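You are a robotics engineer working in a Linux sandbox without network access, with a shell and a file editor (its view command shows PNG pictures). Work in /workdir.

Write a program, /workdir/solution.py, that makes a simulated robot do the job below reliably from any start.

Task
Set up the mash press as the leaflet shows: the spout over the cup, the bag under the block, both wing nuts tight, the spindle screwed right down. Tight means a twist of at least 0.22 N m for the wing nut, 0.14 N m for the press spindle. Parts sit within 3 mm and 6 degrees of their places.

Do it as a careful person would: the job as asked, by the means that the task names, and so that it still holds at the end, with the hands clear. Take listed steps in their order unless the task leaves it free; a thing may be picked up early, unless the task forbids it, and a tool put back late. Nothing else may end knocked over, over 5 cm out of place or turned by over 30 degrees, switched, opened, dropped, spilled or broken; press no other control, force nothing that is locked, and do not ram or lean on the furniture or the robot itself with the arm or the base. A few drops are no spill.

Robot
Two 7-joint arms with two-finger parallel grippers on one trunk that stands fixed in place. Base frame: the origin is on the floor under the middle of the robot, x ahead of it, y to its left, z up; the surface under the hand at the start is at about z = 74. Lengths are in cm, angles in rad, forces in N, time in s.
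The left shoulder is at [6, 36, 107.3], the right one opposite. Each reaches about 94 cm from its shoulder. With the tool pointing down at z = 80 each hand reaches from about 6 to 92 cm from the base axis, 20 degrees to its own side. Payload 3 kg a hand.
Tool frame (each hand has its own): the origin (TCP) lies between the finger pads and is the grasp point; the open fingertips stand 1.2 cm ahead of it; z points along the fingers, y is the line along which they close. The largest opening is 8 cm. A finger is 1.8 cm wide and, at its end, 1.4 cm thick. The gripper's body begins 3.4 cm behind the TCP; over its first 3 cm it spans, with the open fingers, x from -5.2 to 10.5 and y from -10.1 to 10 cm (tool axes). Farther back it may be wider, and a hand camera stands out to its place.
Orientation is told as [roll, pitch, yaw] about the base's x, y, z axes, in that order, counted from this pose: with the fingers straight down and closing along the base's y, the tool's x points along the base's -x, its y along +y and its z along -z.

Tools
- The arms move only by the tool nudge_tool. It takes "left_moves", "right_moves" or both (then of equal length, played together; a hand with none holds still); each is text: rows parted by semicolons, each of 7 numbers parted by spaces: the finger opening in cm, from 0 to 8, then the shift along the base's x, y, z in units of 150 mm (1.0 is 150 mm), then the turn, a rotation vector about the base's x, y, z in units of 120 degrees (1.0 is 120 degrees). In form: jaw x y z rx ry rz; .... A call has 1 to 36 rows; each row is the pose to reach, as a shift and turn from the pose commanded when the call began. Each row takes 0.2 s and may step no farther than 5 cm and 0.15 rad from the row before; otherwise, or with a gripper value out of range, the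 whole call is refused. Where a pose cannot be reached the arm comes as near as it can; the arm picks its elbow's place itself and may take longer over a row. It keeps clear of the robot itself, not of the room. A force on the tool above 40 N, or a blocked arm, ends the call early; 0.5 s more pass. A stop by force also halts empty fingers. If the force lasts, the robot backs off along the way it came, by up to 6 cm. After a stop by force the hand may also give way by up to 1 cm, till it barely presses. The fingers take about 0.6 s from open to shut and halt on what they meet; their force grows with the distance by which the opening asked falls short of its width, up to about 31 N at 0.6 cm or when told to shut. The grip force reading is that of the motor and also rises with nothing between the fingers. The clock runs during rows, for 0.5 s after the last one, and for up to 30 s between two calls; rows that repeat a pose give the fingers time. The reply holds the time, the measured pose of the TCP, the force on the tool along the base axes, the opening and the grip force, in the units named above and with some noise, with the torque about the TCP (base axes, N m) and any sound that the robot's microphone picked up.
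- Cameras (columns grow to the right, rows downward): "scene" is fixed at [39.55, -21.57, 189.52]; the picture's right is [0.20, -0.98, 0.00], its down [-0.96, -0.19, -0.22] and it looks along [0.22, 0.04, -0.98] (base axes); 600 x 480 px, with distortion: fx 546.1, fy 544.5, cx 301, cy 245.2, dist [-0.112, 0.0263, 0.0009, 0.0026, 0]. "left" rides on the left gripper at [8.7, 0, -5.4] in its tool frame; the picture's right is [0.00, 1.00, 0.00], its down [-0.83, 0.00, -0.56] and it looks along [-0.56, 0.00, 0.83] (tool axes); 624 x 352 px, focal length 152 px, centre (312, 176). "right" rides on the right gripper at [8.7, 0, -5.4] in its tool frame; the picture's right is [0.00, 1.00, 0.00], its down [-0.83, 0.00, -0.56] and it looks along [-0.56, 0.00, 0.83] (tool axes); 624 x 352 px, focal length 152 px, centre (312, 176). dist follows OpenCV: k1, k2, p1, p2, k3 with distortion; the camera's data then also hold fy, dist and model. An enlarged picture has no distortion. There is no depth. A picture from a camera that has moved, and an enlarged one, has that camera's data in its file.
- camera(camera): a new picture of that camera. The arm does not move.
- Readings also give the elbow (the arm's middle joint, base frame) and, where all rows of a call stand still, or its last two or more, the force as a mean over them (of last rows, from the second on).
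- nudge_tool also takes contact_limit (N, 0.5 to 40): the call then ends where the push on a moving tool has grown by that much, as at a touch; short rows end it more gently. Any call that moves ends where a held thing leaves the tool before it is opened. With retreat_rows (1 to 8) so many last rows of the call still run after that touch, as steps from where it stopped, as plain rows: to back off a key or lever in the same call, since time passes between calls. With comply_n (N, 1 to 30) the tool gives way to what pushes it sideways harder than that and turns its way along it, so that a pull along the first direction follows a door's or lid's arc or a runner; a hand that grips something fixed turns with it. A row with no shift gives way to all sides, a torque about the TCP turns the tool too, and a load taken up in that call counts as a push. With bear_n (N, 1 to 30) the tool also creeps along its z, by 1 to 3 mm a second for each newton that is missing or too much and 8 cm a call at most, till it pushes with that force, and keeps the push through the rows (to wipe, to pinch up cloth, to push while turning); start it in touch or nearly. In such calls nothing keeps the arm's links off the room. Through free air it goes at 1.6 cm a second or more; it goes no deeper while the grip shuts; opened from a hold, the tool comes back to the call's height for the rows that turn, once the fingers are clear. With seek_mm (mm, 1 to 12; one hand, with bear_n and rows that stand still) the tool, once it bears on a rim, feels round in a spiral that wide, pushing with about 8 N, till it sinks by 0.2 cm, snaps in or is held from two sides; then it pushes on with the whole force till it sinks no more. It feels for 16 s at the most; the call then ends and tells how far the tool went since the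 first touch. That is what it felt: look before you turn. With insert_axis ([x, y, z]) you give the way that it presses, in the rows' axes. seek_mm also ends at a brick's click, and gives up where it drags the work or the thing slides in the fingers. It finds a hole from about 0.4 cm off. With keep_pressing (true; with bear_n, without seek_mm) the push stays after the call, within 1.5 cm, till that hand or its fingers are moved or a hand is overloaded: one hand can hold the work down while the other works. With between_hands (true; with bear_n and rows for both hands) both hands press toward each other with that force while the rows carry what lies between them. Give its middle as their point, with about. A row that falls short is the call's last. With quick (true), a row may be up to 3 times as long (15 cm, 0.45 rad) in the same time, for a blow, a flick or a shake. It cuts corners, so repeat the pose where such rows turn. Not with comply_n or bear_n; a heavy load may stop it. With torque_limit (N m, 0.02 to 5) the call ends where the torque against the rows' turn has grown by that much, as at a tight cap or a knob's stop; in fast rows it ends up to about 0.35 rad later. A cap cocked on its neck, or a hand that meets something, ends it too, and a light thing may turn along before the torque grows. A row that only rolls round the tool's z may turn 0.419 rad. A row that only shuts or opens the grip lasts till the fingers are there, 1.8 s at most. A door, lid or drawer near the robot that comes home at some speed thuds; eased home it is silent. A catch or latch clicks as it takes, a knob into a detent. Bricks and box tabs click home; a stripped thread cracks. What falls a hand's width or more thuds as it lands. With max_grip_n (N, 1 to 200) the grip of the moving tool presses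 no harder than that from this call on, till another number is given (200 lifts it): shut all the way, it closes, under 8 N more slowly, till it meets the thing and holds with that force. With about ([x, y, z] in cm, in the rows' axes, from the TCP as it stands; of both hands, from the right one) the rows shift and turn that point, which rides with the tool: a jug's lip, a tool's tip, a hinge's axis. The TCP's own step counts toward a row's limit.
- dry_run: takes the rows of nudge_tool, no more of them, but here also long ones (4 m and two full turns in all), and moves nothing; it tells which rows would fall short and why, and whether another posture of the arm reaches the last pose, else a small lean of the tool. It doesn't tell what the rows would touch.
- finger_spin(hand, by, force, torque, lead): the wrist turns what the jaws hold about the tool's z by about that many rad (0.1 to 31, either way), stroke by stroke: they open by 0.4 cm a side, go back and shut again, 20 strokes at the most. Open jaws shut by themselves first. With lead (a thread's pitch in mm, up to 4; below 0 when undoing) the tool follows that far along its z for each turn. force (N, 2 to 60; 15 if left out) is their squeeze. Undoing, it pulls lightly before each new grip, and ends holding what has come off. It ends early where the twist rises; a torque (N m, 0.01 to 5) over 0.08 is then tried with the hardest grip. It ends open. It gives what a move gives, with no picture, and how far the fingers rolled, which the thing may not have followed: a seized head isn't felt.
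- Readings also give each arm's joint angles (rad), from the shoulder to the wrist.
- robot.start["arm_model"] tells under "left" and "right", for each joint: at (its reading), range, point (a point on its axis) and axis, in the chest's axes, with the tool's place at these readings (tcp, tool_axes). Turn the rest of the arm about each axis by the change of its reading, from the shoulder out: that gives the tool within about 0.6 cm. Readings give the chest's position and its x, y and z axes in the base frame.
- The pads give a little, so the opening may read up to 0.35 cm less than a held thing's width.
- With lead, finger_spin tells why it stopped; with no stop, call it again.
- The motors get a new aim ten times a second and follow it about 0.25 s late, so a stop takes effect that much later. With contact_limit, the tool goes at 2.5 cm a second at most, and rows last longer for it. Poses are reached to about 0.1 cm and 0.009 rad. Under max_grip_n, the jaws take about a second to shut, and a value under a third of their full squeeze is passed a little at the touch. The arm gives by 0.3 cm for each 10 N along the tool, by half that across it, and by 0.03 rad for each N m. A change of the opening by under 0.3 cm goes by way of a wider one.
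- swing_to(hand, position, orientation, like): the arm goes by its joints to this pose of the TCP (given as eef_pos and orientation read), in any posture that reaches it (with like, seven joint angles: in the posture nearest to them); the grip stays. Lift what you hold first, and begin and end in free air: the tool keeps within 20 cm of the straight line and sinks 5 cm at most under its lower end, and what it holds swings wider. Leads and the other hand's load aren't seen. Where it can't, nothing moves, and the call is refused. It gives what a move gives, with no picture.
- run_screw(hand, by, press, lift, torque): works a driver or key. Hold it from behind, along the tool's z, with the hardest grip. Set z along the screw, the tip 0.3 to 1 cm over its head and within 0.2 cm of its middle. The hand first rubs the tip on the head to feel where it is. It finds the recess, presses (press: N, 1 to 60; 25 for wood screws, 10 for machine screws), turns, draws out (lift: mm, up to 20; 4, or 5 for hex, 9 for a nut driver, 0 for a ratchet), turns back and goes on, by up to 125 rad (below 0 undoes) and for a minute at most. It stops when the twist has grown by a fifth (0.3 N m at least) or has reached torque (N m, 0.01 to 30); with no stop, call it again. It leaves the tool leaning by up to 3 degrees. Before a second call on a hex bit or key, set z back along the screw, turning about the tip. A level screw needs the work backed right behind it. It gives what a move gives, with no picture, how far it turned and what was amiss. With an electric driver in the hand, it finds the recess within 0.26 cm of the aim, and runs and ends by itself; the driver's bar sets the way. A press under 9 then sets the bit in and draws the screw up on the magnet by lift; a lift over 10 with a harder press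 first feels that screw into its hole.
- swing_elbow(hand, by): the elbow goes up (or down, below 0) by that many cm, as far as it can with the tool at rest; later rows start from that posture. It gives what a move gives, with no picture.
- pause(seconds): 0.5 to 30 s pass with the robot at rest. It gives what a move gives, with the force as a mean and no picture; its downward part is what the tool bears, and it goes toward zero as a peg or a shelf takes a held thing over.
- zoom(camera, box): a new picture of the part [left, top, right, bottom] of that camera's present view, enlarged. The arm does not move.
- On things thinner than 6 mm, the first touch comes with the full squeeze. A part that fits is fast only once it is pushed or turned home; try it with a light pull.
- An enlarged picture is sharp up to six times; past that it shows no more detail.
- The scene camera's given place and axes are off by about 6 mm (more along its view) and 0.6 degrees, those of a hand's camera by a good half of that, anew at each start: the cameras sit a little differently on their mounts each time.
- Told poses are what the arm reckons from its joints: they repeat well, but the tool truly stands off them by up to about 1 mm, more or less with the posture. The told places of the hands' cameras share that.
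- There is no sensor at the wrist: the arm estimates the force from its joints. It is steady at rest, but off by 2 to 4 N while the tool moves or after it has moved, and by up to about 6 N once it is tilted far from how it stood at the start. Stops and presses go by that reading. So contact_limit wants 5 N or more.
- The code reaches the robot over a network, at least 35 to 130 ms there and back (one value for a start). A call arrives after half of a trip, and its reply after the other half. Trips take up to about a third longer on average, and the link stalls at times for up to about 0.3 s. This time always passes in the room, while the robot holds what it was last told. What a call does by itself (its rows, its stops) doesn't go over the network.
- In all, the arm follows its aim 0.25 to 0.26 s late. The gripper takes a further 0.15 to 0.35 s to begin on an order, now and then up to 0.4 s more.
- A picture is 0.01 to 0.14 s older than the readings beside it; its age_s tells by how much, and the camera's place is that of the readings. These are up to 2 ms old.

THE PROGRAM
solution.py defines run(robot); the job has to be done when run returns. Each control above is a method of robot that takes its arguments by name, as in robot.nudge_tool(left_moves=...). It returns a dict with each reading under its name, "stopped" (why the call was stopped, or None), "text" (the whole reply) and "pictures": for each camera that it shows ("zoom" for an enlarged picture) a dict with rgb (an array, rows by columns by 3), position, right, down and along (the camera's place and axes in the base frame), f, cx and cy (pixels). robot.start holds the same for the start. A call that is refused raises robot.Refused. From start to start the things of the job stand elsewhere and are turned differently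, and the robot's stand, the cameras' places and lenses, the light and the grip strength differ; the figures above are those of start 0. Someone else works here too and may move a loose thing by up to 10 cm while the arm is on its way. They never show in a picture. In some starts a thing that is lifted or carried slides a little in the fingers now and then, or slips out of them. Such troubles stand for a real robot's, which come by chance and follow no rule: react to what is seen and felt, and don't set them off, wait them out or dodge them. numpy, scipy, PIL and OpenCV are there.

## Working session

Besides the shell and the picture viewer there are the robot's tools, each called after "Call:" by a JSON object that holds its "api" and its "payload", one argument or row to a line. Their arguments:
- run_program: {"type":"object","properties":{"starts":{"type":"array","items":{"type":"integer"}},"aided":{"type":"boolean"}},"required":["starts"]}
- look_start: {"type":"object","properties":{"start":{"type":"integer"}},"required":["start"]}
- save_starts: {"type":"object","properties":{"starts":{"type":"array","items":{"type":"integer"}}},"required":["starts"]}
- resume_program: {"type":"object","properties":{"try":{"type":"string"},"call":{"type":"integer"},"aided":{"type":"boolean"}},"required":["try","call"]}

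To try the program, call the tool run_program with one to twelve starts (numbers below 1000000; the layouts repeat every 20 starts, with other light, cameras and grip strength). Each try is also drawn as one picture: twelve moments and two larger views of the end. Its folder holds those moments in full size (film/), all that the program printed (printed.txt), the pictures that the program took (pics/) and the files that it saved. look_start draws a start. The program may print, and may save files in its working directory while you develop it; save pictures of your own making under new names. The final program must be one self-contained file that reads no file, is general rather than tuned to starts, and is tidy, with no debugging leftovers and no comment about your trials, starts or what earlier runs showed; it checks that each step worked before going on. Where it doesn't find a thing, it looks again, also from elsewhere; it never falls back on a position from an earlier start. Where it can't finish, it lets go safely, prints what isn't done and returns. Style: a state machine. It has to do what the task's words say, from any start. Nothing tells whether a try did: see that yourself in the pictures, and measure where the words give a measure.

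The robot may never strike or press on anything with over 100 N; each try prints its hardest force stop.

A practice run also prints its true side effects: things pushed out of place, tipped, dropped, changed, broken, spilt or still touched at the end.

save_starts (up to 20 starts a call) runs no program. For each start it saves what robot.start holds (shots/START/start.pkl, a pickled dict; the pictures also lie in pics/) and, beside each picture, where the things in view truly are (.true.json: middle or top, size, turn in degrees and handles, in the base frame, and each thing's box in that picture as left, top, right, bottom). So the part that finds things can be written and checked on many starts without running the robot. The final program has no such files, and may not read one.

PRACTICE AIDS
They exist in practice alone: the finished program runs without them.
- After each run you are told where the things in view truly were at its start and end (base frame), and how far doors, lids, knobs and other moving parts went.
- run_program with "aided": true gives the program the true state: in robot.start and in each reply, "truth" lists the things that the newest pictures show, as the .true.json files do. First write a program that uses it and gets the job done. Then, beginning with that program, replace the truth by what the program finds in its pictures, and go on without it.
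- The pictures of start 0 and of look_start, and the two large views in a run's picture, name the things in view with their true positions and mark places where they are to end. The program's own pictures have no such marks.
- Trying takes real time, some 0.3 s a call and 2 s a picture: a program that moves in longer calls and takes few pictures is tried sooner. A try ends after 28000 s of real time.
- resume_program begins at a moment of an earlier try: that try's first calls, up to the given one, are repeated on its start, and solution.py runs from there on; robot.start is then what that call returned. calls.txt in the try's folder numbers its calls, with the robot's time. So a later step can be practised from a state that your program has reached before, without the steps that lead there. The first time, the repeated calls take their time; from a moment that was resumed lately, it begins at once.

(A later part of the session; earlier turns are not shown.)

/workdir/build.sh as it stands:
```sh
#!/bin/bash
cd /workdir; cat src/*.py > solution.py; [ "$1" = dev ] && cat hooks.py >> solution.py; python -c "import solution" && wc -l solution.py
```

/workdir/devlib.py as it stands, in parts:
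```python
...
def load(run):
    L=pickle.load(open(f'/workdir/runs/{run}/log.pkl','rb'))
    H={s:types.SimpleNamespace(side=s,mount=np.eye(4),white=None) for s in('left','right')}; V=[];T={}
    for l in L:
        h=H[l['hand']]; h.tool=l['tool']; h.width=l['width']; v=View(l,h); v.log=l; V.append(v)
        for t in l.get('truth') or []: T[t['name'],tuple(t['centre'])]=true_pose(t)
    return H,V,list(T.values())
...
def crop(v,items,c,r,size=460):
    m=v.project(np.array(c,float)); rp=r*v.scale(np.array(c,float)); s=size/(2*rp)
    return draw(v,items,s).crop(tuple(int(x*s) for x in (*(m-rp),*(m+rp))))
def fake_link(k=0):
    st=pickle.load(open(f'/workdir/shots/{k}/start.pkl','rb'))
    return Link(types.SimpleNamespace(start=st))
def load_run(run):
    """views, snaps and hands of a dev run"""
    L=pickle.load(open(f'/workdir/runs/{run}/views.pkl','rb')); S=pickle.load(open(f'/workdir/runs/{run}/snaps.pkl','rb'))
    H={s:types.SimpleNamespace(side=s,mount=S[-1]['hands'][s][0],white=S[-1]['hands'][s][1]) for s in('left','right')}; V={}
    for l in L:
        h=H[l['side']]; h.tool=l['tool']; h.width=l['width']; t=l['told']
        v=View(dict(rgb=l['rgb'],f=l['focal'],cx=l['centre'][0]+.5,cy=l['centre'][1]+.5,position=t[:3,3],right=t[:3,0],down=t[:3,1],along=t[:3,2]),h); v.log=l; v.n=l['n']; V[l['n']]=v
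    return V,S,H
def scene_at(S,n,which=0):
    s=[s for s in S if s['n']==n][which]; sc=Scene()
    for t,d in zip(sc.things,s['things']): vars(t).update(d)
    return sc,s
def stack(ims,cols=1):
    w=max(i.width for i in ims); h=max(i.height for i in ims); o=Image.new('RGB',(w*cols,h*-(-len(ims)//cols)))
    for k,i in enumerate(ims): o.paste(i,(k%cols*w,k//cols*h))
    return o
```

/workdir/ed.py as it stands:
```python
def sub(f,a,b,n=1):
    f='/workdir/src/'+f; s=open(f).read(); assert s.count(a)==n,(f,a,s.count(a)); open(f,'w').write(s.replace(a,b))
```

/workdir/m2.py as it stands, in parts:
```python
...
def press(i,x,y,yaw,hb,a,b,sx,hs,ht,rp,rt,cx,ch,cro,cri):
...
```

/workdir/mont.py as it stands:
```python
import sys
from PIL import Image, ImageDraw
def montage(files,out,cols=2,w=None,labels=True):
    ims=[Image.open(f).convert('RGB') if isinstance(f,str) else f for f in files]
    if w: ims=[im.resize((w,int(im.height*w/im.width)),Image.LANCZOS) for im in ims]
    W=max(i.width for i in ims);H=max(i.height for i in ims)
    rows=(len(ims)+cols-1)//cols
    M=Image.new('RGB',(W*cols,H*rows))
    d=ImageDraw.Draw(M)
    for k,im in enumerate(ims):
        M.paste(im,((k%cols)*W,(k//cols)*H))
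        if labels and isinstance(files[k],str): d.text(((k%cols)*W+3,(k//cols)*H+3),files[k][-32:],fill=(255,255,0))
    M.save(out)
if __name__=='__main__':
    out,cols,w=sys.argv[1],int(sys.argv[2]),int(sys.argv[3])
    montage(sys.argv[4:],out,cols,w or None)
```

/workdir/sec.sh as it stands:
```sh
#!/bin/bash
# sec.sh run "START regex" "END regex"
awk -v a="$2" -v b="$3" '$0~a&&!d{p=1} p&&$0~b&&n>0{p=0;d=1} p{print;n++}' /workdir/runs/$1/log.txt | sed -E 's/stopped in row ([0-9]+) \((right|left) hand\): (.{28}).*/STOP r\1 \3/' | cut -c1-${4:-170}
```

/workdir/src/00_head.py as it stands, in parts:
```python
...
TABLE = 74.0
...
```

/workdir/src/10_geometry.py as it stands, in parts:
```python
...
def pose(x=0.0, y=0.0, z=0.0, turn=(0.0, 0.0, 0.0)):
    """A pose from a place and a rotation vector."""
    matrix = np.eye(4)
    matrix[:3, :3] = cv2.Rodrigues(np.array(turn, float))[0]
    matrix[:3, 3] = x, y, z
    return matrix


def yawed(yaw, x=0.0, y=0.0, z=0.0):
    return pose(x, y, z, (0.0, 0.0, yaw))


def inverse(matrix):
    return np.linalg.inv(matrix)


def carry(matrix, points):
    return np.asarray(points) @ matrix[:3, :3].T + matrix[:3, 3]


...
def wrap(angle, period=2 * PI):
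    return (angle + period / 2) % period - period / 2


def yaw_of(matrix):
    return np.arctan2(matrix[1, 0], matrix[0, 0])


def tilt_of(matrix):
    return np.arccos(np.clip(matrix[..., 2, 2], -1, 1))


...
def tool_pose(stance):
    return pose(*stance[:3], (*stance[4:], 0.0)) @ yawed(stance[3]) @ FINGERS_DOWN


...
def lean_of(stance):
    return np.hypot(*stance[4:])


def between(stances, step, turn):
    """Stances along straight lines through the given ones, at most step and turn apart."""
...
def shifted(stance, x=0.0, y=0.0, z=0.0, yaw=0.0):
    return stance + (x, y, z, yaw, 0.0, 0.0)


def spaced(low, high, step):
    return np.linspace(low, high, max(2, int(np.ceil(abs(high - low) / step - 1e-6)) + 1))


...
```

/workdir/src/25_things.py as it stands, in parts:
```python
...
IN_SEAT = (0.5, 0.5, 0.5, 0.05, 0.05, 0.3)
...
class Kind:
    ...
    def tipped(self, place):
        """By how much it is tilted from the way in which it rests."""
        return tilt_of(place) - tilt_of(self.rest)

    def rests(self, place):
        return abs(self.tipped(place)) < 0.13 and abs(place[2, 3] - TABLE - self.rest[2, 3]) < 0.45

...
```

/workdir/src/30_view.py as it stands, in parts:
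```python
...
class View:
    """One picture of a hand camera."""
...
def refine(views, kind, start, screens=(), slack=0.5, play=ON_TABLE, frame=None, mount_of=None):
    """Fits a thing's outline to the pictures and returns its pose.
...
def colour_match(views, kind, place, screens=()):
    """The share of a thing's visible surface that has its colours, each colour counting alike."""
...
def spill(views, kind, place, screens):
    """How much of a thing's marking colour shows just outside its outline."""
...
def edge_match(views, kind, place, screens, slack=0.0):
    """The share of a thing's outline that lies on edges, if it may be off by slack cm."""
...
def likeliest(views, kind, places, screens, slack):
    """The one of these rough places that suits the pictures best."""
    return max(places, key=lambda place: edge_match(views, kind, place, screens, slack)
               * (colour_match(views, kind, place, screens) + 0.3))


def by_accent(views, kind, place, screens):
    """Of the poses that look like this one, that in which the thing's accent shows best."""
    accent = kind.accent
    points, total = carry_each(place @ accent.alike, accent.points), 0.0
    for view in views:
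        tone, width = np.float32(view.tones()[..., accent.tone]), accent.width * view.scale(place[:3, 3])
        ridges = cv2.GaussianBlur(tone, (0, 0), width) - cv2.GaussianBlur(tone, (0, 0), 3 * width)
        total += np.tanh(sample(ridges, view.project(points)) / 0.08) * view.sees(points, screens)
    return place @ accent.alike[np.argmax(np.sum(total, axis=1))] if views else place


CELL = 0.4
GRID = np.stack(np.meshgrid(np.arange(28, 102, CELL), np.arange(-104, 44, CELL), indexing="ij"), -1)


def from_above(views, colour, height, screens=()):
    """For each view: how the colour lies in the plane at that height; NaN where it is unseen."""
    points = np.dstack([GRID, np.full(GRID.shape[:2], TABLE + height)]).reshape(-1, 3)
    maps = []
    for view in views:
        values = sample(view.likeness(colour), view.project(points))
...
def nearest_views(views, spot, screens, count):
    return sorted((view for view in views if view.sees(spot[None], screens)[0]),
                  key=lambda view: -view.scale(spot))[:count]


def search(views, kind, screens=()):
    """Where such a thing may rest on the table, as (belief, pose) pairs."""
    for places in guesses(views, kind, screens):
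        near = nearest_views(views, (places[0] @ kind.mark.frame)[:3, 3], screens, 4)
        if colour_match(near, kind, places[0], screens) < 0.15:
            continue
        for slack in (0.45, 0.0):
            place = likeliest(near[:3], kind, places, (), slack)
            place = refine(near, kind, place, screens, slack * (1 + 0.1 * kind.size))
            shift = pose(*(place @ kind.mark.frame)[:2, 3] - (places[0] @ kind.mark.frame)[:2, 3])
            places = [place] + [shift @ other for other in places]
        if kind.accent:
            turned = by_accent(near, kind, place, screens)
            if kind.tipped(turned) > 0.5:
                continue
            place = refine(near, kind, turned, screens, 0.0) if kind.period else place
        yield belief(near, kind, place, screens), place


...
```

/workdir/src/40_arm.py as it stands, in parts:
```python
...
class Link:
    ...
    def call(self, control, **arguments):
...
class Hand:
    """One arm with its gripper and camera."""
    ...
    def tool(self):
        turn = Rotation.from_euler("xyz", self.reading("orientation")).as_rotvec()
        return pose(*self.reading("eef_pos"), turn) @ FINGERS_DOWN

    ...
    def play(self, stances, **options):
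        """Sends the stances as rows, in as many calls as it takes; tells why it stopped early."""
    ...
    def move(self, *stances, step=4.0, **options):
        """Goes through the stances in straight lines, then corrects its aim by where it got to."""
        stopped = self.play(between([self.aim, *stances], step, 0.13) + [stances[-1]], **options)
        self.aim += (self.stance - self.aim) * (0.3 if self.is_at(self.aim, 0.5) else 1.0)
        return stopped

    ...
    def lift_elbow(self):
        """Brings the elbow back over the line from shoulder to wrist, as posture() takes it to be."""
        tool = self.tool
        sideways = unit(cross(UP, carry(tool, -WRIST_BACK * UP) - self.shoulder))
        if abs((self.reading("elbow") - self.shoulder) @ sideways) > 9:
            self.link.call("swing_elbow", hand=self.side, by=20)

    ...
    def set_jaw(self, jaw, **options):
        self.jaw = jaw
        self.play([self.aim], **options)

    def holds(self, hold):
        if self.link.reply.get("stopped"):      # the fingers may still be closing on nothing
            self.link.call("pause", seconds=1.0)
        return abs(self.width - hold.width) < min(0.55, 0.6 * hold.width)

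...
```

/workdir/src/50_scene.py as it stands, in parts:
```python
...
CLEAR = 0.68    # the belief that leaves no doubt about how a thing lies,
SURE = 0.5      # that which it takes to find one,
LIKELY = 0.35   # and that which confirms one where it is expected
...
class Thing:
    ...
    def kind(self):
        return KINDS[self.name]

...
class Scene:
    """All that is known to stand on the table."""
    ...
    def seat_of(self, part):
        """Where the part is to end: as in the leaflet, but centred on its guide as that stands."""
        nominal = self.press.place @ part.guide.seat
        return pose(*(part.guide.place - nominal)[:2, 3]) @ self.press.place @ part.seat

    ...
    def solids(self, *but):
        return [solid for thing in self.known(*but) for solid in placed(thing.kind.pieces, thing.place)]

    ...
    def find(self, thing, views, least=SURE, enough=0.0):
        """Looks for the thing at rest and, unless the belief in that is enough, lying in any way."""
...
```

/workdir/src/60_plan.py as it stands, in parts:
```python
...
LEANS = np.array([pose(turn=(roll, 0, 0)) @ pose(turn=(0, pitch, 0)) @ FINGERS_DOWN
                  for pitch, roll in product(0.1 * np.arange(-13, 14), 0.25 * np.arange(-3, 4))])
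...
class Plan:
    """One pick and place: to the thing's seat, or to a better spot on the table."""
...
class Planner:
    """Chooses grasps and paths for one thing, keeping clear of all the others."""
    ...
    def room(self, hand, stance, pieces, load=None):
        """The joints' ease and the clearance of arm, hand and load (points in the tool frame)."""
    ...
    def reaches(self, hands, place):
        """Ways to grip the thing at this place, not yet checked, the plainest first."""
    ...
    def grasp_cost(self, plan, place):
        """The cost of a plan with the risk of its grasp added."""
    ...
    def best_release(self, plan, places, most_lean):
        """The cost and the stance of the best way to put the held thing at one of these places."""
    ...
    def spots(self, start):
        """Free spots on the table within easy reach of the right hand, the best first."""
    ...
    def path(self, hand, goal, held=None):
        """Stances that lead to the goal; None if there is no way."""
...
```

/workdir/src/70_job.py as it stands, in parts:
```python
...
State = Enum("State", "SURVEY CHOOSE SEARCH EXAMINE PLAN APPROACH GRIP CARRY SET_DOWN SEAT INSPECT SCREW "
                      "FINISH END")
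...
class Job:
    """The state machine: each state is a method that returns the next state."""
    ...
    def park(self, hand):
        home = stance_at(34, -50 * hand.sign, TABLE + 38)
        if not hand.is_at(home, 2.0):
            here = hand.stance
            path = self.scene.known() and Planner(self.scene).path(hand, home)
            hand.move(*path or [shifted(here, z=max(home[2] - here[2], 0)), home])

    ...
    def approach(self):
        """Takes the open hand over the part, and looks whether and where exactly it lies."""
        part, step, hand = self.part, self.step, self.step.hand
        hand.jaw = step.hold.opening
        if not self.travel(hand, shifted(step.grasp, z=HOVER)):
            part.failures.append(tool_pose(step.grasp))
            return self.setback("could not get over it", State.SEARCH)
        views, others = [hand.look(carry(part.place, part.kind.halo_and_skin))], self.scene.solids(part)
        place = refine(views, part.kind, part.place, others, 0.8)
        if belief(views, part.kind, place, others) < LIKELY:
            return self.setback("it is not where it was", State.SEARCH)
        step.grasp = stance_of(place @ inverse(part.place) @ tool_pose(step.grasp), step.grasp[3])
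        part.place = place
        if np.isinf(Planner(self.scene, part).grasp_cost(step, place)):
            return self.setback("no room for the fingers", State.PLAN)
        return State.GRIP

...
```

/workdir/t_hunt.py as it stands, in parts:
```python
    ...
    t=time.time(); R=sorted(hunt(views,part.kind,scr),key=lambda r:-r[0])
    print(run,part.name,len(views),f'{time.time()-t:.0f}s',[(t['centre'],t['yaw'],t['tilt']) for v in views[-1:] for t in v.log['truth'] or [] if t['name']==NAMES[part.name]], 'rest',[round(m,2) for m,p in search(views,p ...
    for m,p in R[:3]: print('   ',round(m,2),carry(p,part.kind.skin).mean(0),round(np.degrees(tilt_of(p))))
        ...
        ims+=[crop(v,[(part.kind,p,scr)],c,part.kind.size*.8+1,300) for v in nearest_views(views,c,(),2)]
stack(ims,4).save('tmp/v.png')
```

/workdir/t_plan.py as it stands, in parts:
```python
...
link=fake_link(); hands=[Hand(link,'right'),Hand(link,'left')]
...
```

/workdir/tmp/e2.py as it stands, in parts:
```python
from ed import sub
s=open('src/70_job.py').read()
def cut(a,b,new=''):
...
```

```bash
cd /workdir; cat > hooks.py <<'EOF'


# ================= DEV HOOKS =================
import pickle, os, time, json, sys
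np.set_printoptions(precision=2, suppress=True, linewidth=200)
def vec(P): return np.r_[P[:3,3],np.degrees(Rotation.from_matrix(P[:3,:3]).as_rotvec())]
_print=print; LOG=open('log.txt','w') if 'runs' in os.getcwd() else None
def log(*a):
    if LOG: _print(*a,file=LOG,flush=True)
def print(*a):
    log(*a)
    if not str(a[0]).startswith((' ','==')) and 'gripped anew' not in str(a[0]): _print(*a)
class Spy:
    def __init__(s,robot,n=0): s.r=robot; s.start=robot.start; s.Refused=robot.Refused; s.n=n; s.truth=None
    def __getattr__(s,name):
        def f(**k):
            r=getattr(s.r,name)(**k); s.n+=1
            if r.get('truth') is not None: s.truth=r['truth']
            if name=='nudge_tool':
                h='left' if 'left_moves' in k else 'right'; rows=k[h+'_moves'].count(';')+1
                extra=[l for l in r['text'].split('\n') if not l.startswith(('time','left_','right_','chest','left joints','right joints','stopped'))]
                log(f"   #{s.n} t={r['time']:.0f} {h[0]} n{rows} p={r[h+'_eef_pos']} o={r[h+'_orientation']} F={r[h+'_ft_force']} Tz={r[h+'_ft_torque'][2]} w={r[h+'_gripper_width']} el={r[h+'_elbow'][2]:.0f} q5={r[h+'_joint angles'][4]:.1f}",(r['stopped'] or '')[:110],*extra)
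            elif name=='swing_elbow': log(f"   #{s.n} elbow {r[k['hand']+'_elbow']} q5={r[k['hand']+'_joint angles'][4]:.1f}",r['stopped'])
            return r
        return f
VIEWS=[]; JOB=[None]
_look=Hand.look
def look(self,points=None):
    v=_look(self,points); spy=self.link.robot
    VIEWS.append(dict(n=spy.n,side=self.side,tool=v.tool,width=self.width,rgb=cv2.imencode('.png',v.rgb.astype(np.uint8))[1],focal=v.focal,centre=v.centre,told=v.told,truth=spy.truth))
    v.n=spy.n
    return v
Hand.look=look
NAMES={'cup':'drip cup','pan':'drip pan','barrel':'perforated barrel','bag':'cassava mash bag','block':'pressing block','beam':'cross beam','nut':'wing nut','spindle':'press spindle'}
MID={'cup':(0,0,1.8),'pan':(-1.7,0,1),'barrel':(0,0,3.3),'bag':(0,0,2.6),'block':(0,0,1.8),'beam':(0,0,1.4),'nut':(0,0,1.2),'spindle':(0,0,5)}
def vs_truth(place):
    job=JOB[0]; c=carry(place,np.array(MID[job.part.name],float)); T=[t for t in job.link.robot.truth or [] if t['name']==NAMES[job.part.name]]
    if not T: return f'{c} tilt {np.degrees(tilt_of(place)):.1f}'
    t=min(T,key=lambda t:np.linalg.norm(t['centre']-c)); return f"{c} tilt {np.degrees(tilt_of(place)):.1f} | true {t['centre']} yaw {t['yaw']} tilt {t['tilt']} err {c-t['centre']}"
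_belief=belief
def belief(views,kind,place,screens=()):
    b=_belief(views,kind,place,screens); who=sys._getframe(1).f_code.co_name
    if who in('approach','inspect'): print(f'   belief {b:.2f} edge {edge_match(views,kind,place,screens):.2f} colour {colour_match(views,kind,place,screens):.2f} spill {spill(views,kind,place,screens):.2f} views',[v.n for v in views])
    if who=='inspect': print('   seen',vs_truth(place),'off seat',vec(inverse(JOB[0].scene.seat_of(JOB[0].part))@place))
    if who in('search','hunt') and JOB[0].part and kind is JOB[0].part.kind and b>.4: print(f'   {who} {b:.2f}',vs_truth(place))
    return b
_inf=Job.in_fingers
def in_fingers(self,expected,*a):
    seen,v=_inf(self,expected,*a); k=self.part.kind
    slid=np.linalg.norm(carry(seen,k.skin)-carry(expected,k.skin),axis=1).max()
    print('   held',vs_truth(v.tool@self.step.held),('slid' if expected is self.step.seen else 'bias')+f' {slid:.2f} change',vec(inverse(expected)@seen)); return seen,v
Job.in_fingers=in_fingers
def snapshot(job,state):
    st=job.part and job.step and dict(vars(job.step),hand=job.step.hand.side,hold=job.part.kind.holds.index(job.step.hold) if job.step.hold in job.part.kind.holds else None)
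    return dict(n=job.link.robot.n,state=state.name,tours=job.tours,part=job.part and job.scene.parts.index(job.part),step=st,
        hands={h.side:(h.mount,h.white,h.jaw) for h in job.hands},
        things=[{k:getattr(t,k) for k in('place','tight','done','setbacks')}|dict(failures=list(t.failures)) for t in job.scene.things])
def restore(job,s):
    job.tours=s['tours']; job.part=None if s['part'] is None else job.scene.parts[s['part']]
    for h in job.hands: h.mount,h.white,h.jaw=s['hands'][h.side]; h.aim=h.stance
    for t,d in zip(job.scene.things,s['things']): vars(t).update(d)
    if s['step'] and s['step']['hold'] is not None:
        job.step=Plan(**dict(s['step'],hand=job.right if s['step']['hand']=='right' else job.left,hold=job.part.kind.holds[s['step']['hold']]))
    return State[s['state']]
SNAPS=[]
def do(job,state):
    SNAPS.append(snapshot(job,state)); pickle.dump(SNAPS,open('snaps.pkl','wb'))
    print(f"== {state.name} {job.part.name if job.part else ''} @{job.link.robot.n} t={job.link.reply['time']:.0f}")
    t0=time.process_time(); nxt=getattr(job,state.name.lower())()
    if state is State.SURVEY: print('   found',[(t.name,None if t.place is None else vec(t.place)[[0,1,5]].round(1).tolist()) for t in job.scene.things],'\n   press',vec(job.scene.press.place) if job.scene.press.place is not None else None,'mount',vec(job.right.mount),f'cpu {time.process_time()-t0:.1f}')
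    if state is State.PLAN and job.step: p=job.step; print(f"   plan {p.hand.side} hold {job.part.kind.holds.index(p.hold)} cost {p.cost:.1f} grasp {p.grasp} release {p.release} seats {p.seats} tipped {job.part.kind.tipped(job.part.place):.2f}>{job.part.kind.tipped(tool_pose(p.release)@p.held):.2f} cpu {time.process_time()-t0:.1f}")
    if state in(State.APPROACH,State.SEARCH,State.EXAMINE) and job.part.place is not None: print('   place',vs_truth(job.part.place),f'cpu {time.process_time()-t0:.1f}')
    if state is State.SEAT and job.part.guide.name!='press': print('   guide',vec(job.part.guide.place))
    return nxt
def toss(job,rng):
    """turn a resting part over and let it fall at a free spot"""
    P=Planner(job.scene,job.part); kind=job.part.kind; want=rng.uniform(1.1,1.7)
    for plan in sorted(P.reaches(job.hands,job.part.place),key=lambda p:p.cost-1.5*min(lean_of(p.grasp),.6)):
        if not np.isfinite(P.grasp_cost(plan,job.part.place)): continue
        places=LEANS@plan.held
        if job.part.name=='beam': places=places[np.abs(places[:,2,1])<.3]
        lying=places[np.argmin(np.abs(np.abs(kind.tipped(places))-want))]; pts=carry(lying,kind.cloud); lying=pose(*-pts.mean(0)[:2],TABLE+rng.uniform(2,5)-pts[:,2].min())@lying
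        for spot in P.spots(plan.grasp[:2]):
            c,rel=P.best_release(plan,[yawed(y,*spot)@lying for y in rng.uniform(0,7,8)],1.5)
            if rel is not None:
                job.step=replace(plan,release=rel); st=State.APPROACH
                while st in(State.APPROACH,State.GRIP,State.CARRY,State.SET_DOWN): st=do(job,st)
                return st
    return State.PLAN
def dropping(job,rng,chance):
    """open the fingers somewhere along a carry, once a part"""
    travel=job.travel; done=set()
    def f(hand,goal,held=None):
        if held is None or job.part in done or not job.step.seats or job.part.name not in chance or rng.random()>chance[job.part.name]: return travel(hand,goal,held)
        done.add(job.part); job.park(job.left); hand.lift_elbow(); path=Planner(job.scene,job.part).path(hand,goal,held)
        if not path: return False
        rows=between([hand.aim,*path],4.0,0.13); k=int(rng.uniform(.3,1)*len(rows)); hand.play(rows[:k])
        print(f'DEV drop {job.part.name} at row {k}/{len(rows)}',(hand.tool@held)[:3,3]); hand.set_jaw(job.step.hold.opening); hand.move(shifted(hand.aim,z=3)); hand.set_jaw(0.0); return False
    job.travel=f
def run(robot):
    spy=Spy(robot); state=State.SURVEY
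    cfg=json.load(open('/workdir/dev.json')); number=int(os.getcwd().split('start')[-1]); rng=np.random.default_rng(number); cfg.update(cfg.get(str(number),{}))
    if robot.start['time']>0.5:
        old=pickle.load(open(f"/workdir/runs/{cfg['try']}/snaps.pkl",'rb')); s=[s for s in old if s['n']==cfg['call']][cfg.get('which',0)]
        spy.n=cfg['call']; spy.start=pickle.load(open(f"/workdir/runs/{cfg['try']}/first.pkl",'rb'))
        job=Job(spy); job.link.call('pause',seconds=0.5); state=restore(job,s); state=State[cfg.get('state',state.name)]
    else: job=Job(spy)
    JOB[0]=job; pickle.dump(spy.start,open('first.pkl','wb'))
    if 'drop' in cfg: dropping(job,rng,cfg['drop'])
    try:
        if 'mess' in cfg:
            do(job,State.SURVEY)
            for k in cfg['mess']:
                job.part=job.scene.parts[k]; job.step=None
                if job.part.place is None: continue
                state=toss(job,rng); job.part.setbacks=6; first=None
                while state not in(State.FINISH,State.INSPECT) and not(state is State.PLAN and job.part.kind.rests(job.part.place)):
                    state=State.INSPECT if state is State.CHOOSE and job.part.place is None else do(job,State.EXAMINE if state is State.CHOOSE else state)
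                    if state is State.PLAN and first is None: first=vs_truth(job.part.place)
                print(f'MESS {job.part.name} {state.name} setbacks {job.part.setbacks-6}\n  first',first,'\n  last ',None if job.part.place is None else vs_truth(job.part.place))
            state=State.FINISH
        while state is not State.END and [state.name,job.part and job.part.name]!=cfg.get('stop'): state=do(job,state)
    finally: pickle.dump(VIEWS,open('views.pkl','wb'))
EOF
python3 - <<'EOF'
s=open('/workdir/devlib.py').read()
s=s.replace("v=View(dict(rgb=l['rgb'],f=l['focal']","v=View(dict(rgb=l['rgb'] if l['rgb'].ndim==3 else cv2.imdecode(l['rgb'],1),f=l['focal']")
open('/workdir/devlib.py','w').write(s)
EOF
./build.sh dev
cat > t_pan.py <<'EOF'
from devlib import *
for d in sorted(sum([glob.glob(f'/workdir/runs/{a}*') for a in sys.argv[1:]],[])):
    try: V,S,H=load_run(d.split('/')[-1])
    except Exception as e: continue
    for a,b in zip(S,S[1:]):
        if a['state']=='INSPECT' and a['part']==1:
            sc=Scene(); [vars(t).update(x) for t,x in zip(sc.things,a['things'])]; part=sc.parts[1]; views=[V[m] for m in V if a['n']<m<=b['n']]
            seat,others=sc.seat_of(part),sc.solids(part); t=time.time()
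            p=likeliest(views,part.kind,[seat@pose(z=r) for r in spaced(0,part.mouth,.6)],others,.15); p=by_accent(views,part.kind,p,others); y0=np.degrees(yaw_of(p))
            p=refine(views,part.kind,p,others,.4,IN_SEAT)
            print(d[-11:],f'{y0:.1f}',vec(inverse(seat)@p),f'{belief(views,part.kind,p,others):.2f}',[(t['centre'],t['yaw'],t['tilt']) for t in views[-1].log['truth'] if 'pan' in t['name']],f'{time.time()-t:.1f}',flush=True)
EOF
timeout 280 python3 -u t_pan.py 036 037 038 & timeout 560 python3 -u t_plan.py "range(20)" > tmp/plan.txt; wait; grep -c . tmp/plan.txt; grep "NO PLAN" tmp/plan.txt; awk '{print $NF}' tmp/plan.txt | grep s | sort -n | tail -5; tail -3 tmp/plan.txt
```

```text
1897 solution.py
036_start14 1.8 [-0.06 -0.    0.05  0.41  0.12  0.7 ] 0.66 [([75.2, -9.0, 79.5], -89.0, 0)] 0.5
/036_start4 0.1 [ 0.07  0.05  0.05  0.11  0.13 -0.65] 0.69 [([65.4, -18.9, 79.5], -91.0, 0)] 0.5
/036_start6 0.0 [ 0.08  0.01  0.    0.28 -0.08 -1.17] 0.67 [([70.4, -13.9, 79.5], -91.0, 0)] 0.4
037_start10 0.9 [ 0.06 -0.05  0.06  0.24 -0.05  0.23] 0.68 [([70.4, -14.0, 79.5], -90.0, 0)] 0.4
037_start12 61.0 [ 0.32 -0.17  0.05  0.19 -2.65 61.12] 0.03 [([62.2, 5.0, 75.0], -166.0, 180)] 0.4
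037_start12 -30.0 [ -0.06  -0.07   0.77  -0.48   1.91 -29.6 ] 0.06 [([62.2, 5.0, 75.0], -166.0, 180)] 0.4
037_start12 -178.7 [   0.44   -0.05   -0.18    6.81    2.9  -178.99] 0.09 [([62.2, 5.0, 75.0], -166.0, 180)] 0.4
037_start12 -178.7 [  0.38  -0.1   -0.11  -5.41  -3.37 179.77] 0.09 [([62.2, 5.0, 75.0], -166.0, 180)] 0.5
037_start12 61.0 [ 0.35 -0.14  0.02  0.01 -2.8  61.41] 0.03 [([62.2, 5.0, 75.0], -166.0, 180)] 0.5
037_start12 -178.7 [   0.11   -0.06    0.47    1.6    -0.15 -177.31] 0.09 [([62.2, 5.0, 75.0], -166.0, 180)] 0.4
037_start13 1.7 [ 0.07 -0.05  0.04  0.18 -0.19  0.73] 0.69 [([70.4, -14.1, 79.5], -89.0, 0)] 0.4
037_start17 1.8 [ 0.09 -0.07  0.05  0.49 -0.35  0.58] 0.68 [([65.4, -19.1, 79.5], -89.0, 0)] 0.4
037_start18 0.8 [-0.04 -0.01  0.08  0.01  0.11 -0.07] 0.69 [([70.3, -14.0, 79.5], -90.0, 0)] 0.4
037_start19 0.0 [ 0.11  0.05  0.09  0.23 -0.14 -0.04] 0.68 [([70.4, -18.9, 79.5], -90.0, 0)] 0.4
/037_start3 -0.8 [ 0.04  0.1   0.09  0.01 -0.   -0.6 ] 0.69 [([70.3, -13.8, 79.5], -91.0, 0)] 0.4
/037_start5 18.0 [-0.15  0.04  0.11  0.03 -0.1  19.03] 0.70 [([65.3, -19.6, 79.5], -71.0, 0)] 0.4
/037_start8 -0.8 [ 0.    0.05  0.1   0.2  -0.01 -1.01] 0.70 [([70.3, -13.9, 79.5], -91.0, 0)] 0.4
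/037_start9 -176.9 [  -0.04   -0.19    0.93   -1.69    0.05 -176.83] 0.08 [([82.0, -6.1, 78.0], -30.0, 128)] 0.4
/037_start9 -30.9 [  0.19  -0.36   0.17   1.67  -0.67 -31.24] 0.06 [([82.0, -6.1, 78.0], -30.0, 128)] 0.4
/037_start9 4.3 [ 0.25 -0.37  0.22  0.78 -1.76  3.55] 0.05 [([82.0, -6.1, 78.0], -30.0, 128)] 0.4
/037_start9 4.3 [ 0.25 -0.41  0.3   0.37 -1.28  4.23] 0.05 [([82.0, -6.1, 78.0], -30.0, 128)] 0.4
/037_start9 -176.9 [  -0.03   -0.31    0.78   -1.06    0.04 -176.22] 0.08 [([82.0, -6.1, 78.0], -30.0, 128)] 0.4
/037_start9 -176.9 [  -0.02   -0.36    0.84   -2.27   -2.01 -176.04] 0.08 [([82.0, -6.1, 78.0], -30.0, 128)] 0.4
038_start12 0.9 [0.07 0.07 0.1  0.26 0.06 0.79] 0.68 [([70.4, -13.9, 79.5], -89.0, 0)] 0.4
038_start14 11.3 [ 0.12 -0.05  0.03  0.34  0.2  10.57] 0.66 [([75.5, -9.3, 79.5], -79.0, 0)] 0.5
038_start14 12.1 [ 0.11 -0.05  0.03  0.4   0.15 10.55] 0.65 [([75.5, -9.3, 79.5], -79.0, 0)] 0.4
038_start14 0.1 [ 0.11  0.02  0.08  0.11  0.37 -0.57] 0.64 [([75.5, -8.9, 79.5], -91.0, 0)] 0.4
038_start17 1.8 [ 0.15  0.01  0.07  0.2  -0.16  1.3 ] 0.69 [([65.5, -19.0, 79.5], -89.0, 0)] 0.5
038_start18 -0.1 [0.02 0.13 0.12 0.04 0.22 0.85] 0.68 [([70.3, -13.9, 79.5], -89.0, 0)] 0.4
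038_start19 -1.7 [ 0.15  0.03  0.04  0.3  -0.24 -1.79] 0.68 [([70.5, -18.9, 79.5], -92.0, 0)] 0.4
038_start19 0.9 [ 0.01  0.03  0.09  0.13 -0.13 -0.06] 0.68 [([70.3, -18.9, 79.5], -90.0, 0)] 0.4
/038_start7 -0.0 [-0.1  -0.    0.1   0.08  0.1  -0.4 ] 0.69 [([70.2, -14.0, 79.5], -91.0, 0)] 0.4
/038_start8 0.8 [0.09 0.07 0.13 0.14 0.27 0.87] 0.70 [([70.4, -14.0, 79.5], -89.0, 0)] 0.4
/038_start9 0.1 [ 0.05  0.04  0.08  0.17  0.05 -0.79] 0.68 [([65.4, -18.9, 79.5], -91.0, 0)] 0.4
74
5s
6s
6s
7s
10s
layout 19
    [ 82. -41.] spindle:r* c2.3 h3 lean0.0 e0.46 g1.0 -> (51,-39) yaw2.4 lean0.0 e0.59 g2.0 5s
    [ 49. -38.] spindle:r c1.2 h0 lean0.9 e0.76 g2.0 ->  yaw0.6 lean0.5 e0.67 g2.0 1s
```

```bash
cd /workdir; ./sec.sh 038_start14 "== PLAN pan" "== PLAN barrel" 190 | grep -v "^   #.*n[0-9][0-9] " | sed -E 's/ el=.*q5=\S+//' | head -90
```

```text
== PLAN pan @49 t=128
   plan right hold 7 cost 1.5 grasp [70.42  9.64 75.8   4.07 -0.    0.  ] release [71.93 -7.14 80.3   1.22 -0.    0.  ] seats True cpu 0.8
== APPROACH pan @49 t=128
   belief 0.50 edge 0.73 colour 0.41 spill 0.07 views [51]
   place [67.68 12.28 75.  ] tilt 0.0 | true [67.8, 12.5, 75.0] yaw 78.0 tilt 0 err [-0.12 -0.22  0.  ]
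== GRIP pan @51 t=136
   #52 t=138 r n3 p=[70.25, 9.52, 78.33] o=[0.0, 0.002, -2.248] F=[1.2, -1.6, -1.4] Tz=0.06 w=1.63 
   #54 t=142 r n1 p=[70.21, 9.49, 75.77] o=[-0.002, 0.0, -2.248] F=[1.3, -0.1, -0.8] Tz=0.04 w=0.38 
   place [67.61 12.07 74.98] tilt 0.1 | true [67.8, 12.4, 75.0] yaw 79.0 tilt 0 err [-0.19 -0.33 -0.02]
== CARRY pan @55 t=142
== SEAT pan @56 t=150
   held [75.25 -8.71 82.72] tilt 0.1 | true [75.3, -9.2, 82.8] yaw -82.0 tilt 0 err [-0.05  0.49 -0.08] slid 0.11 change [ 0.03 -0.08 -0.01 -0.19 -0.04 -0.24] 
   own  [75.26 -8.74 82.74] tilt 0.4 | true [75.3, -9.2, 82.8] yaw -82.0 tilt 0 err [-0.04  0.46 -0.06]
   #58 t=151 r n2 p=[71.91, -7.57, 82.59] o=[0.002, -0.006, 1.271] F=[-0.2, 0.0, -0.7] Tz=0.01 w=0.38 
   #59 t=152 r n5 p=[71.9, -7.5, 81.74] o=[0.003, -0.006, 1.271] F=[0.4, 0.3, -1.0] Tz=0.02 w=0.38 
   #60 t=155 r n8 p=[71.92, -7.46, 80.26] o=[-0.001, 0.003, 1.272] F=[0.5, -0.4, 2.4] Tz=0.11 w=0.38 
   #61 t=157 r n1 p=[71.92, -7.45, 80.26] o=[-0.002, 0.005, 1.271] F=[0.9, -0.7, -0.7] Tz=0.06 w=1.48 
   #62 t=158 r n3 p=[71.86, -7.5, 81.52] o=[-0.002, 0.005, 1.271] F=[1.5, -0.3, -1.2] Tz=-0.23 w=1.48 
== INSPECT pan @62 t=158
   #63 t=160 r n7 p=[75.13, -9.64, 97.49] o=[-0.002, -0.004, 1.464] F=[2.0, -0.8, -0.6] Tz=-0.05 w=1.48 
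   seen [ 77.49 -10.64  79.53] tilt 0.7 | true [75.5, -9.3, 79.5] yaw -79.0 tilt 0 err [ 1.99 -1.34  0.03] off seat [  0.12  -0.05   0.04   0.73   0.21 104.37]
   belief 0.64 edge 0.89 colour 0.48 spill 0.02 views [64, 66]
pan: it sits askew
== PLAN pan @66 t=164
   plan right hold 3 cost 1.2 grasp [71.77 -9.42 80.4   1.65 -0.    0.01] release [53.87  9.37 80.4   0.08  0.01  0.  ] seats False cpu 8.1
== APPROACH pan @66 t=164
   belief 0.54 edge 0.81 colour 0.38 spill 0.03 views [68]
   place [ 77.46 -10.68  79.53] tilt 0.7 | true [75.5, -9.3, 79.5] yaw -79.0 tilt 0 err [ 1.96 -1.38  0.03]
== GRIP pan @68 t=182
   #69 t=184 r n3 p=[71.69, -9.57, 82.84] o=[0.012, 0.002, 1.663] F=[1.7, 0.3, -0.2] Tz=0.06 w=1.48 
   #71 t=188 r n3 p=[71.69, -9.57, 86.91] o=[0.01, 0.002, 1.663] F=[1.1, -0.5, 1.3] Tz=-0.21 w=1.48 
pan: could not grip it
   place [ 77.46 -10.68  79.53] tilt 0.7 | true [75.5, -9.3, 79.5] yaw -79.0 tilt 0 err [ 1.96 -1.38  0.03]
== SEARCH pan @71 t=188
   #72 t=190 r n7 p=[75.15, -9.68, 101.0] o=[0.0, 0.0, 1.463] F=[0.0, 0.8, 0.2] Tz=0.06 w=1.48 
== SURVEY pan @75 t=194
   #77 t=201 l n9 p=[45.98, 18.96, 107.03] o=[-0.002, 0.255, 0.304] F=[-0.4, 0.3, -0.6] Tz=0.2 w=8.0 
   #79 t=203 l n6 p=[68.02, 12.97, 107.01] o=[-0.003, 0.003, 0.0] F=[-1.4, -1.3, 0.6] Tz=0.02 w=8.0 
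   #86 t=217 r n7 p=[46.02, -26.97, 106.92] o=[0.002, 0.253, 0.3] F=[1.6, 0.5, -0.8] Tz=-0.07 w=1.48 
   #88 t=220 r n9 p=[61.98, -61.02, 107.04] o=[0.0, 0.002, 0.1] F=[0.6, -0.5, -0.4] Tz=-0.05 w=1.48 
   #90 t=221 r n6 p=[71.98, -40.94, 107.0] o=[0.002, -0.002, 0.302] F=[0.8, -1.3, -1.2] Tz=-0.03 w=1.48 
   #92 t=224 r n7 p=[70.02, -12.96, 107.02] o=[-0.002, 0.101, 0.602] F=[0.6, 0.3, 0.7] Tz=-0.09 w=1.48 
   found [('press', [76.9, -8.9, 0.1]), ('leaflet', [94.6, -4.1, 1.4]), ('leaflet', [95.1, -70.8, 0.1]), ('new stone', [69.5, -52.4, -0.0]), ('old stone', [84.0, -52.4, 0.1]), ('holder', [91
   press [76.94 -8.95 74.    0.    0.    0.11] mount [ 0.16 -0.18  0.45 -0.1  -0.04 -0.06]
== CHOOSE pan @99 t=238
pan: not found on the table
== INSPECT pan @99 t=238
   seen [77.07 -7.3  79.56] tilt 0.6 | true [75.5, -9.3, 79.5] yaw -79.0 tilt 0 err [1.57 2.   0.06] off seat [  0.1   -0.05   0.05  -0.14   0.61 -91.15]
   belief 0.64 edge 0.89 colour 0.48 spill 0.02 views [101, 103]
pan: it sits askew
== PLAN pan @103 t=262
   plan right hold 11 cost 1.7 grasp [71.83 -7.99 80.4   1.38  0.15 -0.02] release [48.78  4.72 80.4   1.38  0.15 -0.02] seats False cpu 8.3
== APPROACH pan @103 t=262
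   #104 t=277 r n6 p=[71.79, -8.02, 86.45] o=[0.009, -0.146, 1.381] F=[-0.2, 0.8, 0.3] Tz=-0.1 w=1.48 
   belief 0.56 edge 0.79 colour 0.43 spill 0.03 views [105]
   place [76.99 -7.35 79.56] tilt 0.6 | true [75.5, -9.3, 79.5] yaw -79.0 tilt 0 err [1.49 1.95 0.06]
== GRIP pan @105 t=277
   #106 t=280 r n3 p=[71.78, -8.14, 82.91] o=[0.005, -0.154, 1.398] F=[1.6, 0.7, -0.5] Tz=-0.05 w=1.48 
   #108 t=283 r n1 p=[71.77, -8.17, 80.46] o=[0.011, -0.145, 1.4] F=[1.5, 1.3, 0.5] Tz=0.11 w=0.36 
   place [76.87 -7.37 79.6 ] tilt 0.6 | true [75.4, -9.4, 79.5] yaw -80.0 tilt 0 err [1.47 2.03 0.1 ]
== CARRY pan @109 t=283
== SET_DOWN pan @110 t=290
   #111 t=292 r n9 p=[48.82, 4.74, 80.19] o=[0.012, -0.148, 1.374] F=[1.3, 0.3, -2.3] Tz=0.14 w=0.36 
   #112 t=294 r n1 p=[48.81, 4.74, 80.19] o=[0.012, -0.148, 1.374] F=[1.5, 0.0, -1.2] Tz=0.1 w=1.46 
   #113 t=295 r n3 p=[48.78, 4.77, 81.7] o=[0.012, -0.148, 1.374] F=[1.3, 0.5, -0.2] Tz=-0.13 w=1.46 
== SEARCH pan @113 t=295
   #114 t=297 r n8 p=[53.87, 3.73, 101.03] o=[0.0, -0.004, 1.793] F=[-0.2, 0.3, 0.4] Tz=-0.13 w=1.46 
   place [52.33  3.51 75.  ] tilt 0.0 | true [52.4, 3.5, 75.0] yaw -82.0 tilt 0 err [-0.07  0.01  0.  ]
== PLAN pan @117 t=301
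   plan right hold 7 cost 0.5 grasp [48.81  4.84 75.8   1.37 -0.    0.  ] release [71.93 -7.14 80.3   1.22 -0.    0.  ] seats True cpu 0.7
== APPROACH pan @117 t=301
   belief 0.49 edge 0.79 colour 0.34 spill 0.05 views [119]
   place [52.32  3.5  75.  ] tilt 0.0 | true [52.4, 3.5, 75.0] yaw -82.0 tilt 0 err [-0.08  0.    0.  ]
== GRIP pan @119 t=307
   #120 t=310 r n3 p=[48.74, 4.83, 78.25] o=[-0.001, 0.003, 1.361] F=[0.5, -1.0, -0.5] Tz=0.13 w=1.46 
   #122 t=313 r n1 p=[48.83, 4.88, 75.84] o=[-0.001, 0.003, 1.361] F=[0.2, 0.3, 0.7] Tz=0.08 w=0.36 
   place [52.32  3.49 75.05] tilt 0.2 | true [52.4, 3.5, 75.0] yaw -83.0 tilt 0 err [-0.08 -0.01  0.05]
== CARRY pan @123 t=313
== SEAT pan @124 t=319
   held [75.2  -9.08 82.65] tilt 0.4 | true [75.2, -9.1, 82.2] yaw -90.0 tilt 1 err [-0.    0.02  0.45] slid 0.49 change [-0.19  0.   -0.37 -0.69 -0.1   0.23] 
   own  [74.96 -9.08 82.3 ] tilt 0.6 | true [75.2, -9.1, 82.2] yaw -90.0 tilt 1 err [-0.24  0.02  0.1 ]
   #126 t=320 r n2 p=[72.16, -7.05, 83.05] o=[0.009, -0.009, 1.222] F=[0.6, -0.7, -0.9] Tz=0.01 w=0.34 
   #127 t=322 r n5 p=[72.15, -7.09, 82.07] o=[0.009, -0.009, 1.222] F=[0.3, -0.3, -0.4] Tz=0.04 w=0.34 
   #128 t=324 r n8 p=[72.14, -7.07, 80.75] o=[0.005, -0.004, 1.22] F=[1.5, -0.9, 0.4] Tz=0.0 w=0.34 STOP r8 the force on the tool change
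   #129 t=325 r n1 p=[72.15, -7.08, 80.75] o=[0.005, -0.004, 1.22] F=[2.2, -0.7, 0.3] Tz=-0.01 w=1.54 
   #130 t=326 r n3 p=[72.13, -7.08, 82.22] o=[0.005, -0.004, 1.22] F=[1.4, -0.3, -0.2] Tz=-0.18 w=1.54 
== INSPECT pan @130 t=326
   #131 t=328 r n7 p=[75.15, -9.67, 97.55] o=[0.0, -0.003, 1.462] F=[1.2, -1.0, 0.7] Tz=-0.05 w=1.54 
   seen [75.35 -8.92 79.59] tilt 0.4 | true [75.5, -8.9, 79.5] yaw -91.0 tilt 0 err [-0.15 -0.02  0.09] off seat [ 0.11  0.02  0.08  0.11  0.37 -0.57]
   belief 0.64 edge 0.91 colour 0.48 spill 0.02 views [132, 134]
```

```bash
cd /workdir; cat > t_app.py <<'EOF'
from devlib import *
for d in sorted(sum([glob.glob(f'/workdir/runs/{a}*') for a in sys.argv[1:]],[])):
    try: V,S,H=load_run(d.split('/')[-1])
    except Exception as e: continue
    out=[]
    for a,b in zip(S,S[1:]):
        if a['state']=='APPROACH' and a['part'] in(1,3):
            sc=Scene(); [vars(t).update(x) for t,x in zip(sc.things,a['things'])]; part=sc.parts[a['part']]; views=[V[m] for m in V if a['n']<m<=b['n']]
            if not views: continue
            others=sc.solids(part); k=part.kind
            p=refine(views,k,part.place,others,.8)
            if belief(views,k,p,others)<LIKELY: continue
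            q=by_accent(views,k,p,others); T=[t for t in views[-1].log['truth'] if part.name in t['name']]
            if not T: continue
            if part.name=='pan':
                r=refine(views,k,q,others,0); e=lambda p:f"{np.degrees(wrap(yaw_of(p)-np.radians(T[0]['yaw']+90))):.0f}"
                out.append(f'pan {e(part.place)} {e(p)} {e(q)} {e(r)}')
            else: out.append(f"bag {np.degrees(tilt_of(q)):.0f}/{T[0]['tilt']}")
    print(d[-11:],out,flush=True)
EOF
timeout 280 python3 -u t_app.py 036 037 038
```

```text
036_start14 ['pan -0 -0 -0 -0', 'bag 2/0', 'bag 2/0']
/036_start4 ['pan 0 0 0 0', 'bag 2/0', 'bag 2/0']
/036_start6 ['pan 1 1 1 1', 'bag 2/0', 'bag 2/0']
/036_start7 ['pan 0 0 -1 0']
037_start10 ['pan -0 -0 -0 -0', 'bag 2/0', 'bag 2/0']
037_start12 ['pan -0 1 -0 1']
037_start13 ['pan -0 0 0 0', 'bag 2/0', 'bag 2/0']
037_start17 ['pan -0 -1 -1 -1', 'bag 2/0', 'bag 2/0']
037_start18 ['pan -1 -1 -1 -1', 'pan -0 1 -1 1', 'pan -1 -1 -2 -1', 'pan -5 -4 -1 -1', 'bag 2/0', 'bag 2/0']
037_start19 ['pan -0 -0 -0 -0', 'bag 2/0', 'bag 2/0']
/037_start3 ['pan 0 0 0 0', 'bag 2/0', 'bag 2/0']
/037_start5 ['pan 0 -0 0 -0', 'bag 2/0']
/037_start8 ['pan 0 0 1 0', 'bag 2/0', 'bag 2/0']
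/037_start9 ['pan 0 -0 -0 -0']
038_start12 ['pan 0 0 0 0', 'pan -0 1 -2 1', 'pan 0 1 1 1', 'bag 2/0', 'bag 2/0', 'bag 90/93']
038_start14 ['pan -5 -7 -1 1', 'pan 93 95 1 0', 'pan -102 -101 1 0', 'pan 0 0 1 0', 'bag 2/0', 'bag 2/0']
038_start17 ['pan -0 -1 -1 -1', 'bag 2/0', 'bag 2/0']
038_start18 ['pan -1 -0 -2 -0', 'bag 2/0', 'bag 2/0', 'bag 2/0']
038_start19 ['pan 0 -0 1 -0', 'pan 93 93 4 3', 'pan 1 0 -0 0', 'bag 2/0', 'bag 2/0']
/038_start7 ['pan -0 0 -2 0', 'bag 2/0', 'bag 2/0']
/038_start8 ['pan 0 0 0 0', 'pan 1 1 -0 1', 'bag 2/0', 'bag 2/0']
/038_start9 ['pan -0 0 0 0', 'bag 2/0', 'bag 2/0']
```

```bash
cd /workdir; cat > tmp/e3.py <<'EOF'
from ed import sub
sub('30_view.py','''    return place @ accent.alike[np.argmax(np.sum(total, axis=1))] if views else place
''','''    return place @ accent.alike[np.argmax(np.sum(total, axis=1))] if views else place


def confirmed(views, kind, place, screens):
    """The belief in a fitted pose, and that pose, put right by the thing's accent if it has one."""
    if kind.accent:
        turned = by_accent(views, kind, place, screens)
        if abs(tilt_of(turned) - tilt_of(place)) > 0.5:
            return 0.0, place
        place = refine(views, kind, turned, screens, 0.0) if kind.period else place
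    return belief(views, kind, place, screens), place
''')
sub('30_view.py','''        if kind.accent:
            turned = by_accent(near, kind, place, screens)
            if kind.tipped(turned) > 0.5:
                continue
            place = refine(near, kind, turned, screens, 0.0) if kind.period else place
        yield belief(near, kind, place, screens), place
''','''        yield confirmed(near, kind, place, screens)
''')
sub('70_job.py','''        place = refine(views, part.kind, part.place, others, 0.8)
        if belief(views, part.kind, place, others) < LIKELY:
''','''        merit, place = confirmed(views, part.kind, refine(views, part.kind, part.place, others, 0.8), others)
        if merit < LIKELY:
''')
EOF
PYTHONPATH=. python3 tmp/e3.py; sed -i "s/who=sys._getframe(1).f_code.co_name/who=sys._getframe(1).f_code.co_name; who=sys._getframe(2).f_code.co_name if who=='confirmed' else who/" hooks.py; ./build.sh dev; cat t_world.py
cat > t_fall.py <<'EOF'
from devlib import *
link=fake_link(); hands=[Hand(link,'right'),Hand(link,'left')]
cases=[('038_start12',3,(144,150),142),('038_start17',7,(277,306),275),('038_start19',5,(172,177),170),('037_start9',1,(62,92),61)]
for run,k,(a,b),n in cases:
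    V,S,H=load_run(run); sc,s=scene_at(S,n); part=sc.parts[k]; views=[V[m] for m in V if a<=m<=b]
    t=time.time(); sc.find(part,views,SURE,CLEAR); print(run,part.name,None if part.place is None else vec(part.place),f'{time.time()-t:.0f}s',flush=True)
    if part.place is None: continue
    t=time.time(); P=Planner(sc,part); p=P.plan(hands)
    print('  ',p and f"{p.hand.side} hold {part.kind.holds.index(p.hold)} cost {p.cost:.1f} grasp {p.grasp} release {p.release} seats {p.seats} tipped {part.kind.tipped(part.place):.2f}>{part.kind.tipped(tool_pose(p.release)@p.held):.2f}",f'{time.time()-t:.0f}s',flush=True)
EOF
timeout 400 python3 -u t_fall.py
```

```text
1902 solution.py
from devlib import *
for k in eval(sys.argv[1]):
    H,V,T=load(f'020_start{k}'); t0=time.time()
    for h in H.values(): h.white=table_grey([v for v in V if v.hand is h])
    R=[v for v in V if v.hand is H['right']]; Lf=[v for v in V if v.hand is H['left']]
    S=Scene(); S.find(S.press,R); K=S.press.kind
    P=S.press.place=refine(R,K,refine(R,K,S.press.place,slack=0.8,mount_of=H['right']),slack=0.5,mount_of=H['right']); [refine(Lf,K,P,slack=s,play=(0,)*6,mount_of=H['left']) for s in (.8,.5)]
    pickle.dump((P,H['left'].mount,H['right'].mount),open(f'tmp/cal{k}.pkl','wb'))
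    S.find_all(V); line=f'{k}: {vec(P)[[0,1,5]]}'
    for t in S.things[1:]:
        c=[q for m,q in T if m=={'new stone':'new millstone','old stone':'cracked millstone','holder':'spindle holder'}.get(t.name,t.name)]
        if t.place is None: line+=f' {t.name} NONE'
        elif t.name=='leaflet': line+=f' leaf({t.place[0,3]:.0f},{t.place[1,3]:.0f})'
        else:
            m=np.array([0,0,5. if t.name=='spindle' else 0]); e=min(np.linalg.norm((carry(q,m)-carry(t.place,m))[:2]) for q in c)
            if e>0.28: line+=f' {t.name} err {e:.1f}'
    print(line,f'{time.time()-t0:.0f}s',flush=True)
    pickle.dump([t.place for t in S.things],open(f'tmp/world{k}.pkl','wb'))
038_start12 bag None 12s
038_start17 nut [  52.41  -41.18   74.88  -25.2  -101.8    95.12] 13s
   right hold 6 cost 7.1 grasp [ 51.88 -41.78  75.52  -0.72  -0.02   0.01] release [ 54.   -43.78  75.65   0.     0.    -0.  ] seats False tipped 1.55>1.57 0s
038_start19 beam [ 56.41 -18.91  74.     0.     0.    -0.15] 1s
   right hold 5 cost 1.0 grasp [ 56.42 -12.91  75.6    1.57  -0.     0.  ] release [57.01  5.19 75.65  1.04 -0.    0.  ] seats False tipped 0.00>0.00 1s
037_start9 pan [  82.56   -7.31   79.58   77.26 -103.35  -13.11] 49s
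   None 0s
```

```bash
cd /workdir; cat > t_v.py <<'EOF'
from devlib import *
link=fake_link(); hands=[Hand(link,'right'),Hand(link,'left')]
V,S,H=load_run('038_start17'); sc,s=scene_at(S,275); part=sc.parts[7]; views=[V[m] for m in V if 277<=m<=306]
sc.find(part,views,SURE,CLEAR); pickle.dump(sc.parts[7].place,open('tmp/nutside.pkl','wb'))
print(part.place.round(2), [(t['centre'],t['yaw'],t['tilt']) for t in views[-1].log['truth'] if 'nut' in t['name']], carry(part.place,part.kind.cloud)[:,2].min())
P=Planner(sc,part)
for p in P.reaches(hands[:1],part.place):
    if part.kind.holds.index(p.hold)<6: print(part.kind.holds.index(p.hold),p.grasp,round(p.cost,2),P.grasp_cost(p,part.place),P.room(p.hand,p.grasp,p.hold.gripper))
c=part.place[:3,3]
stack([crop(v,[(part.kind,part.place,())],c,4,400) for v in nearest_views(views,c,(),3)],3).save('tmp/v.png')
EOF
timeout 400 python3 -u t_v.py
```

```text
[[ -0.73  -0.19  -0.66  52.41]
 [  0.65   0.14  -0.75 -41.18]
 [  0.23  -0.97   0.02  74.88]
 [  0.     0.     0.     1.  ]] [([67.1, -26.8, 93.2], 171.0, 0), ([51.6, -42.0, 74.9], 140.0, 90)] 73.92963447766739
```

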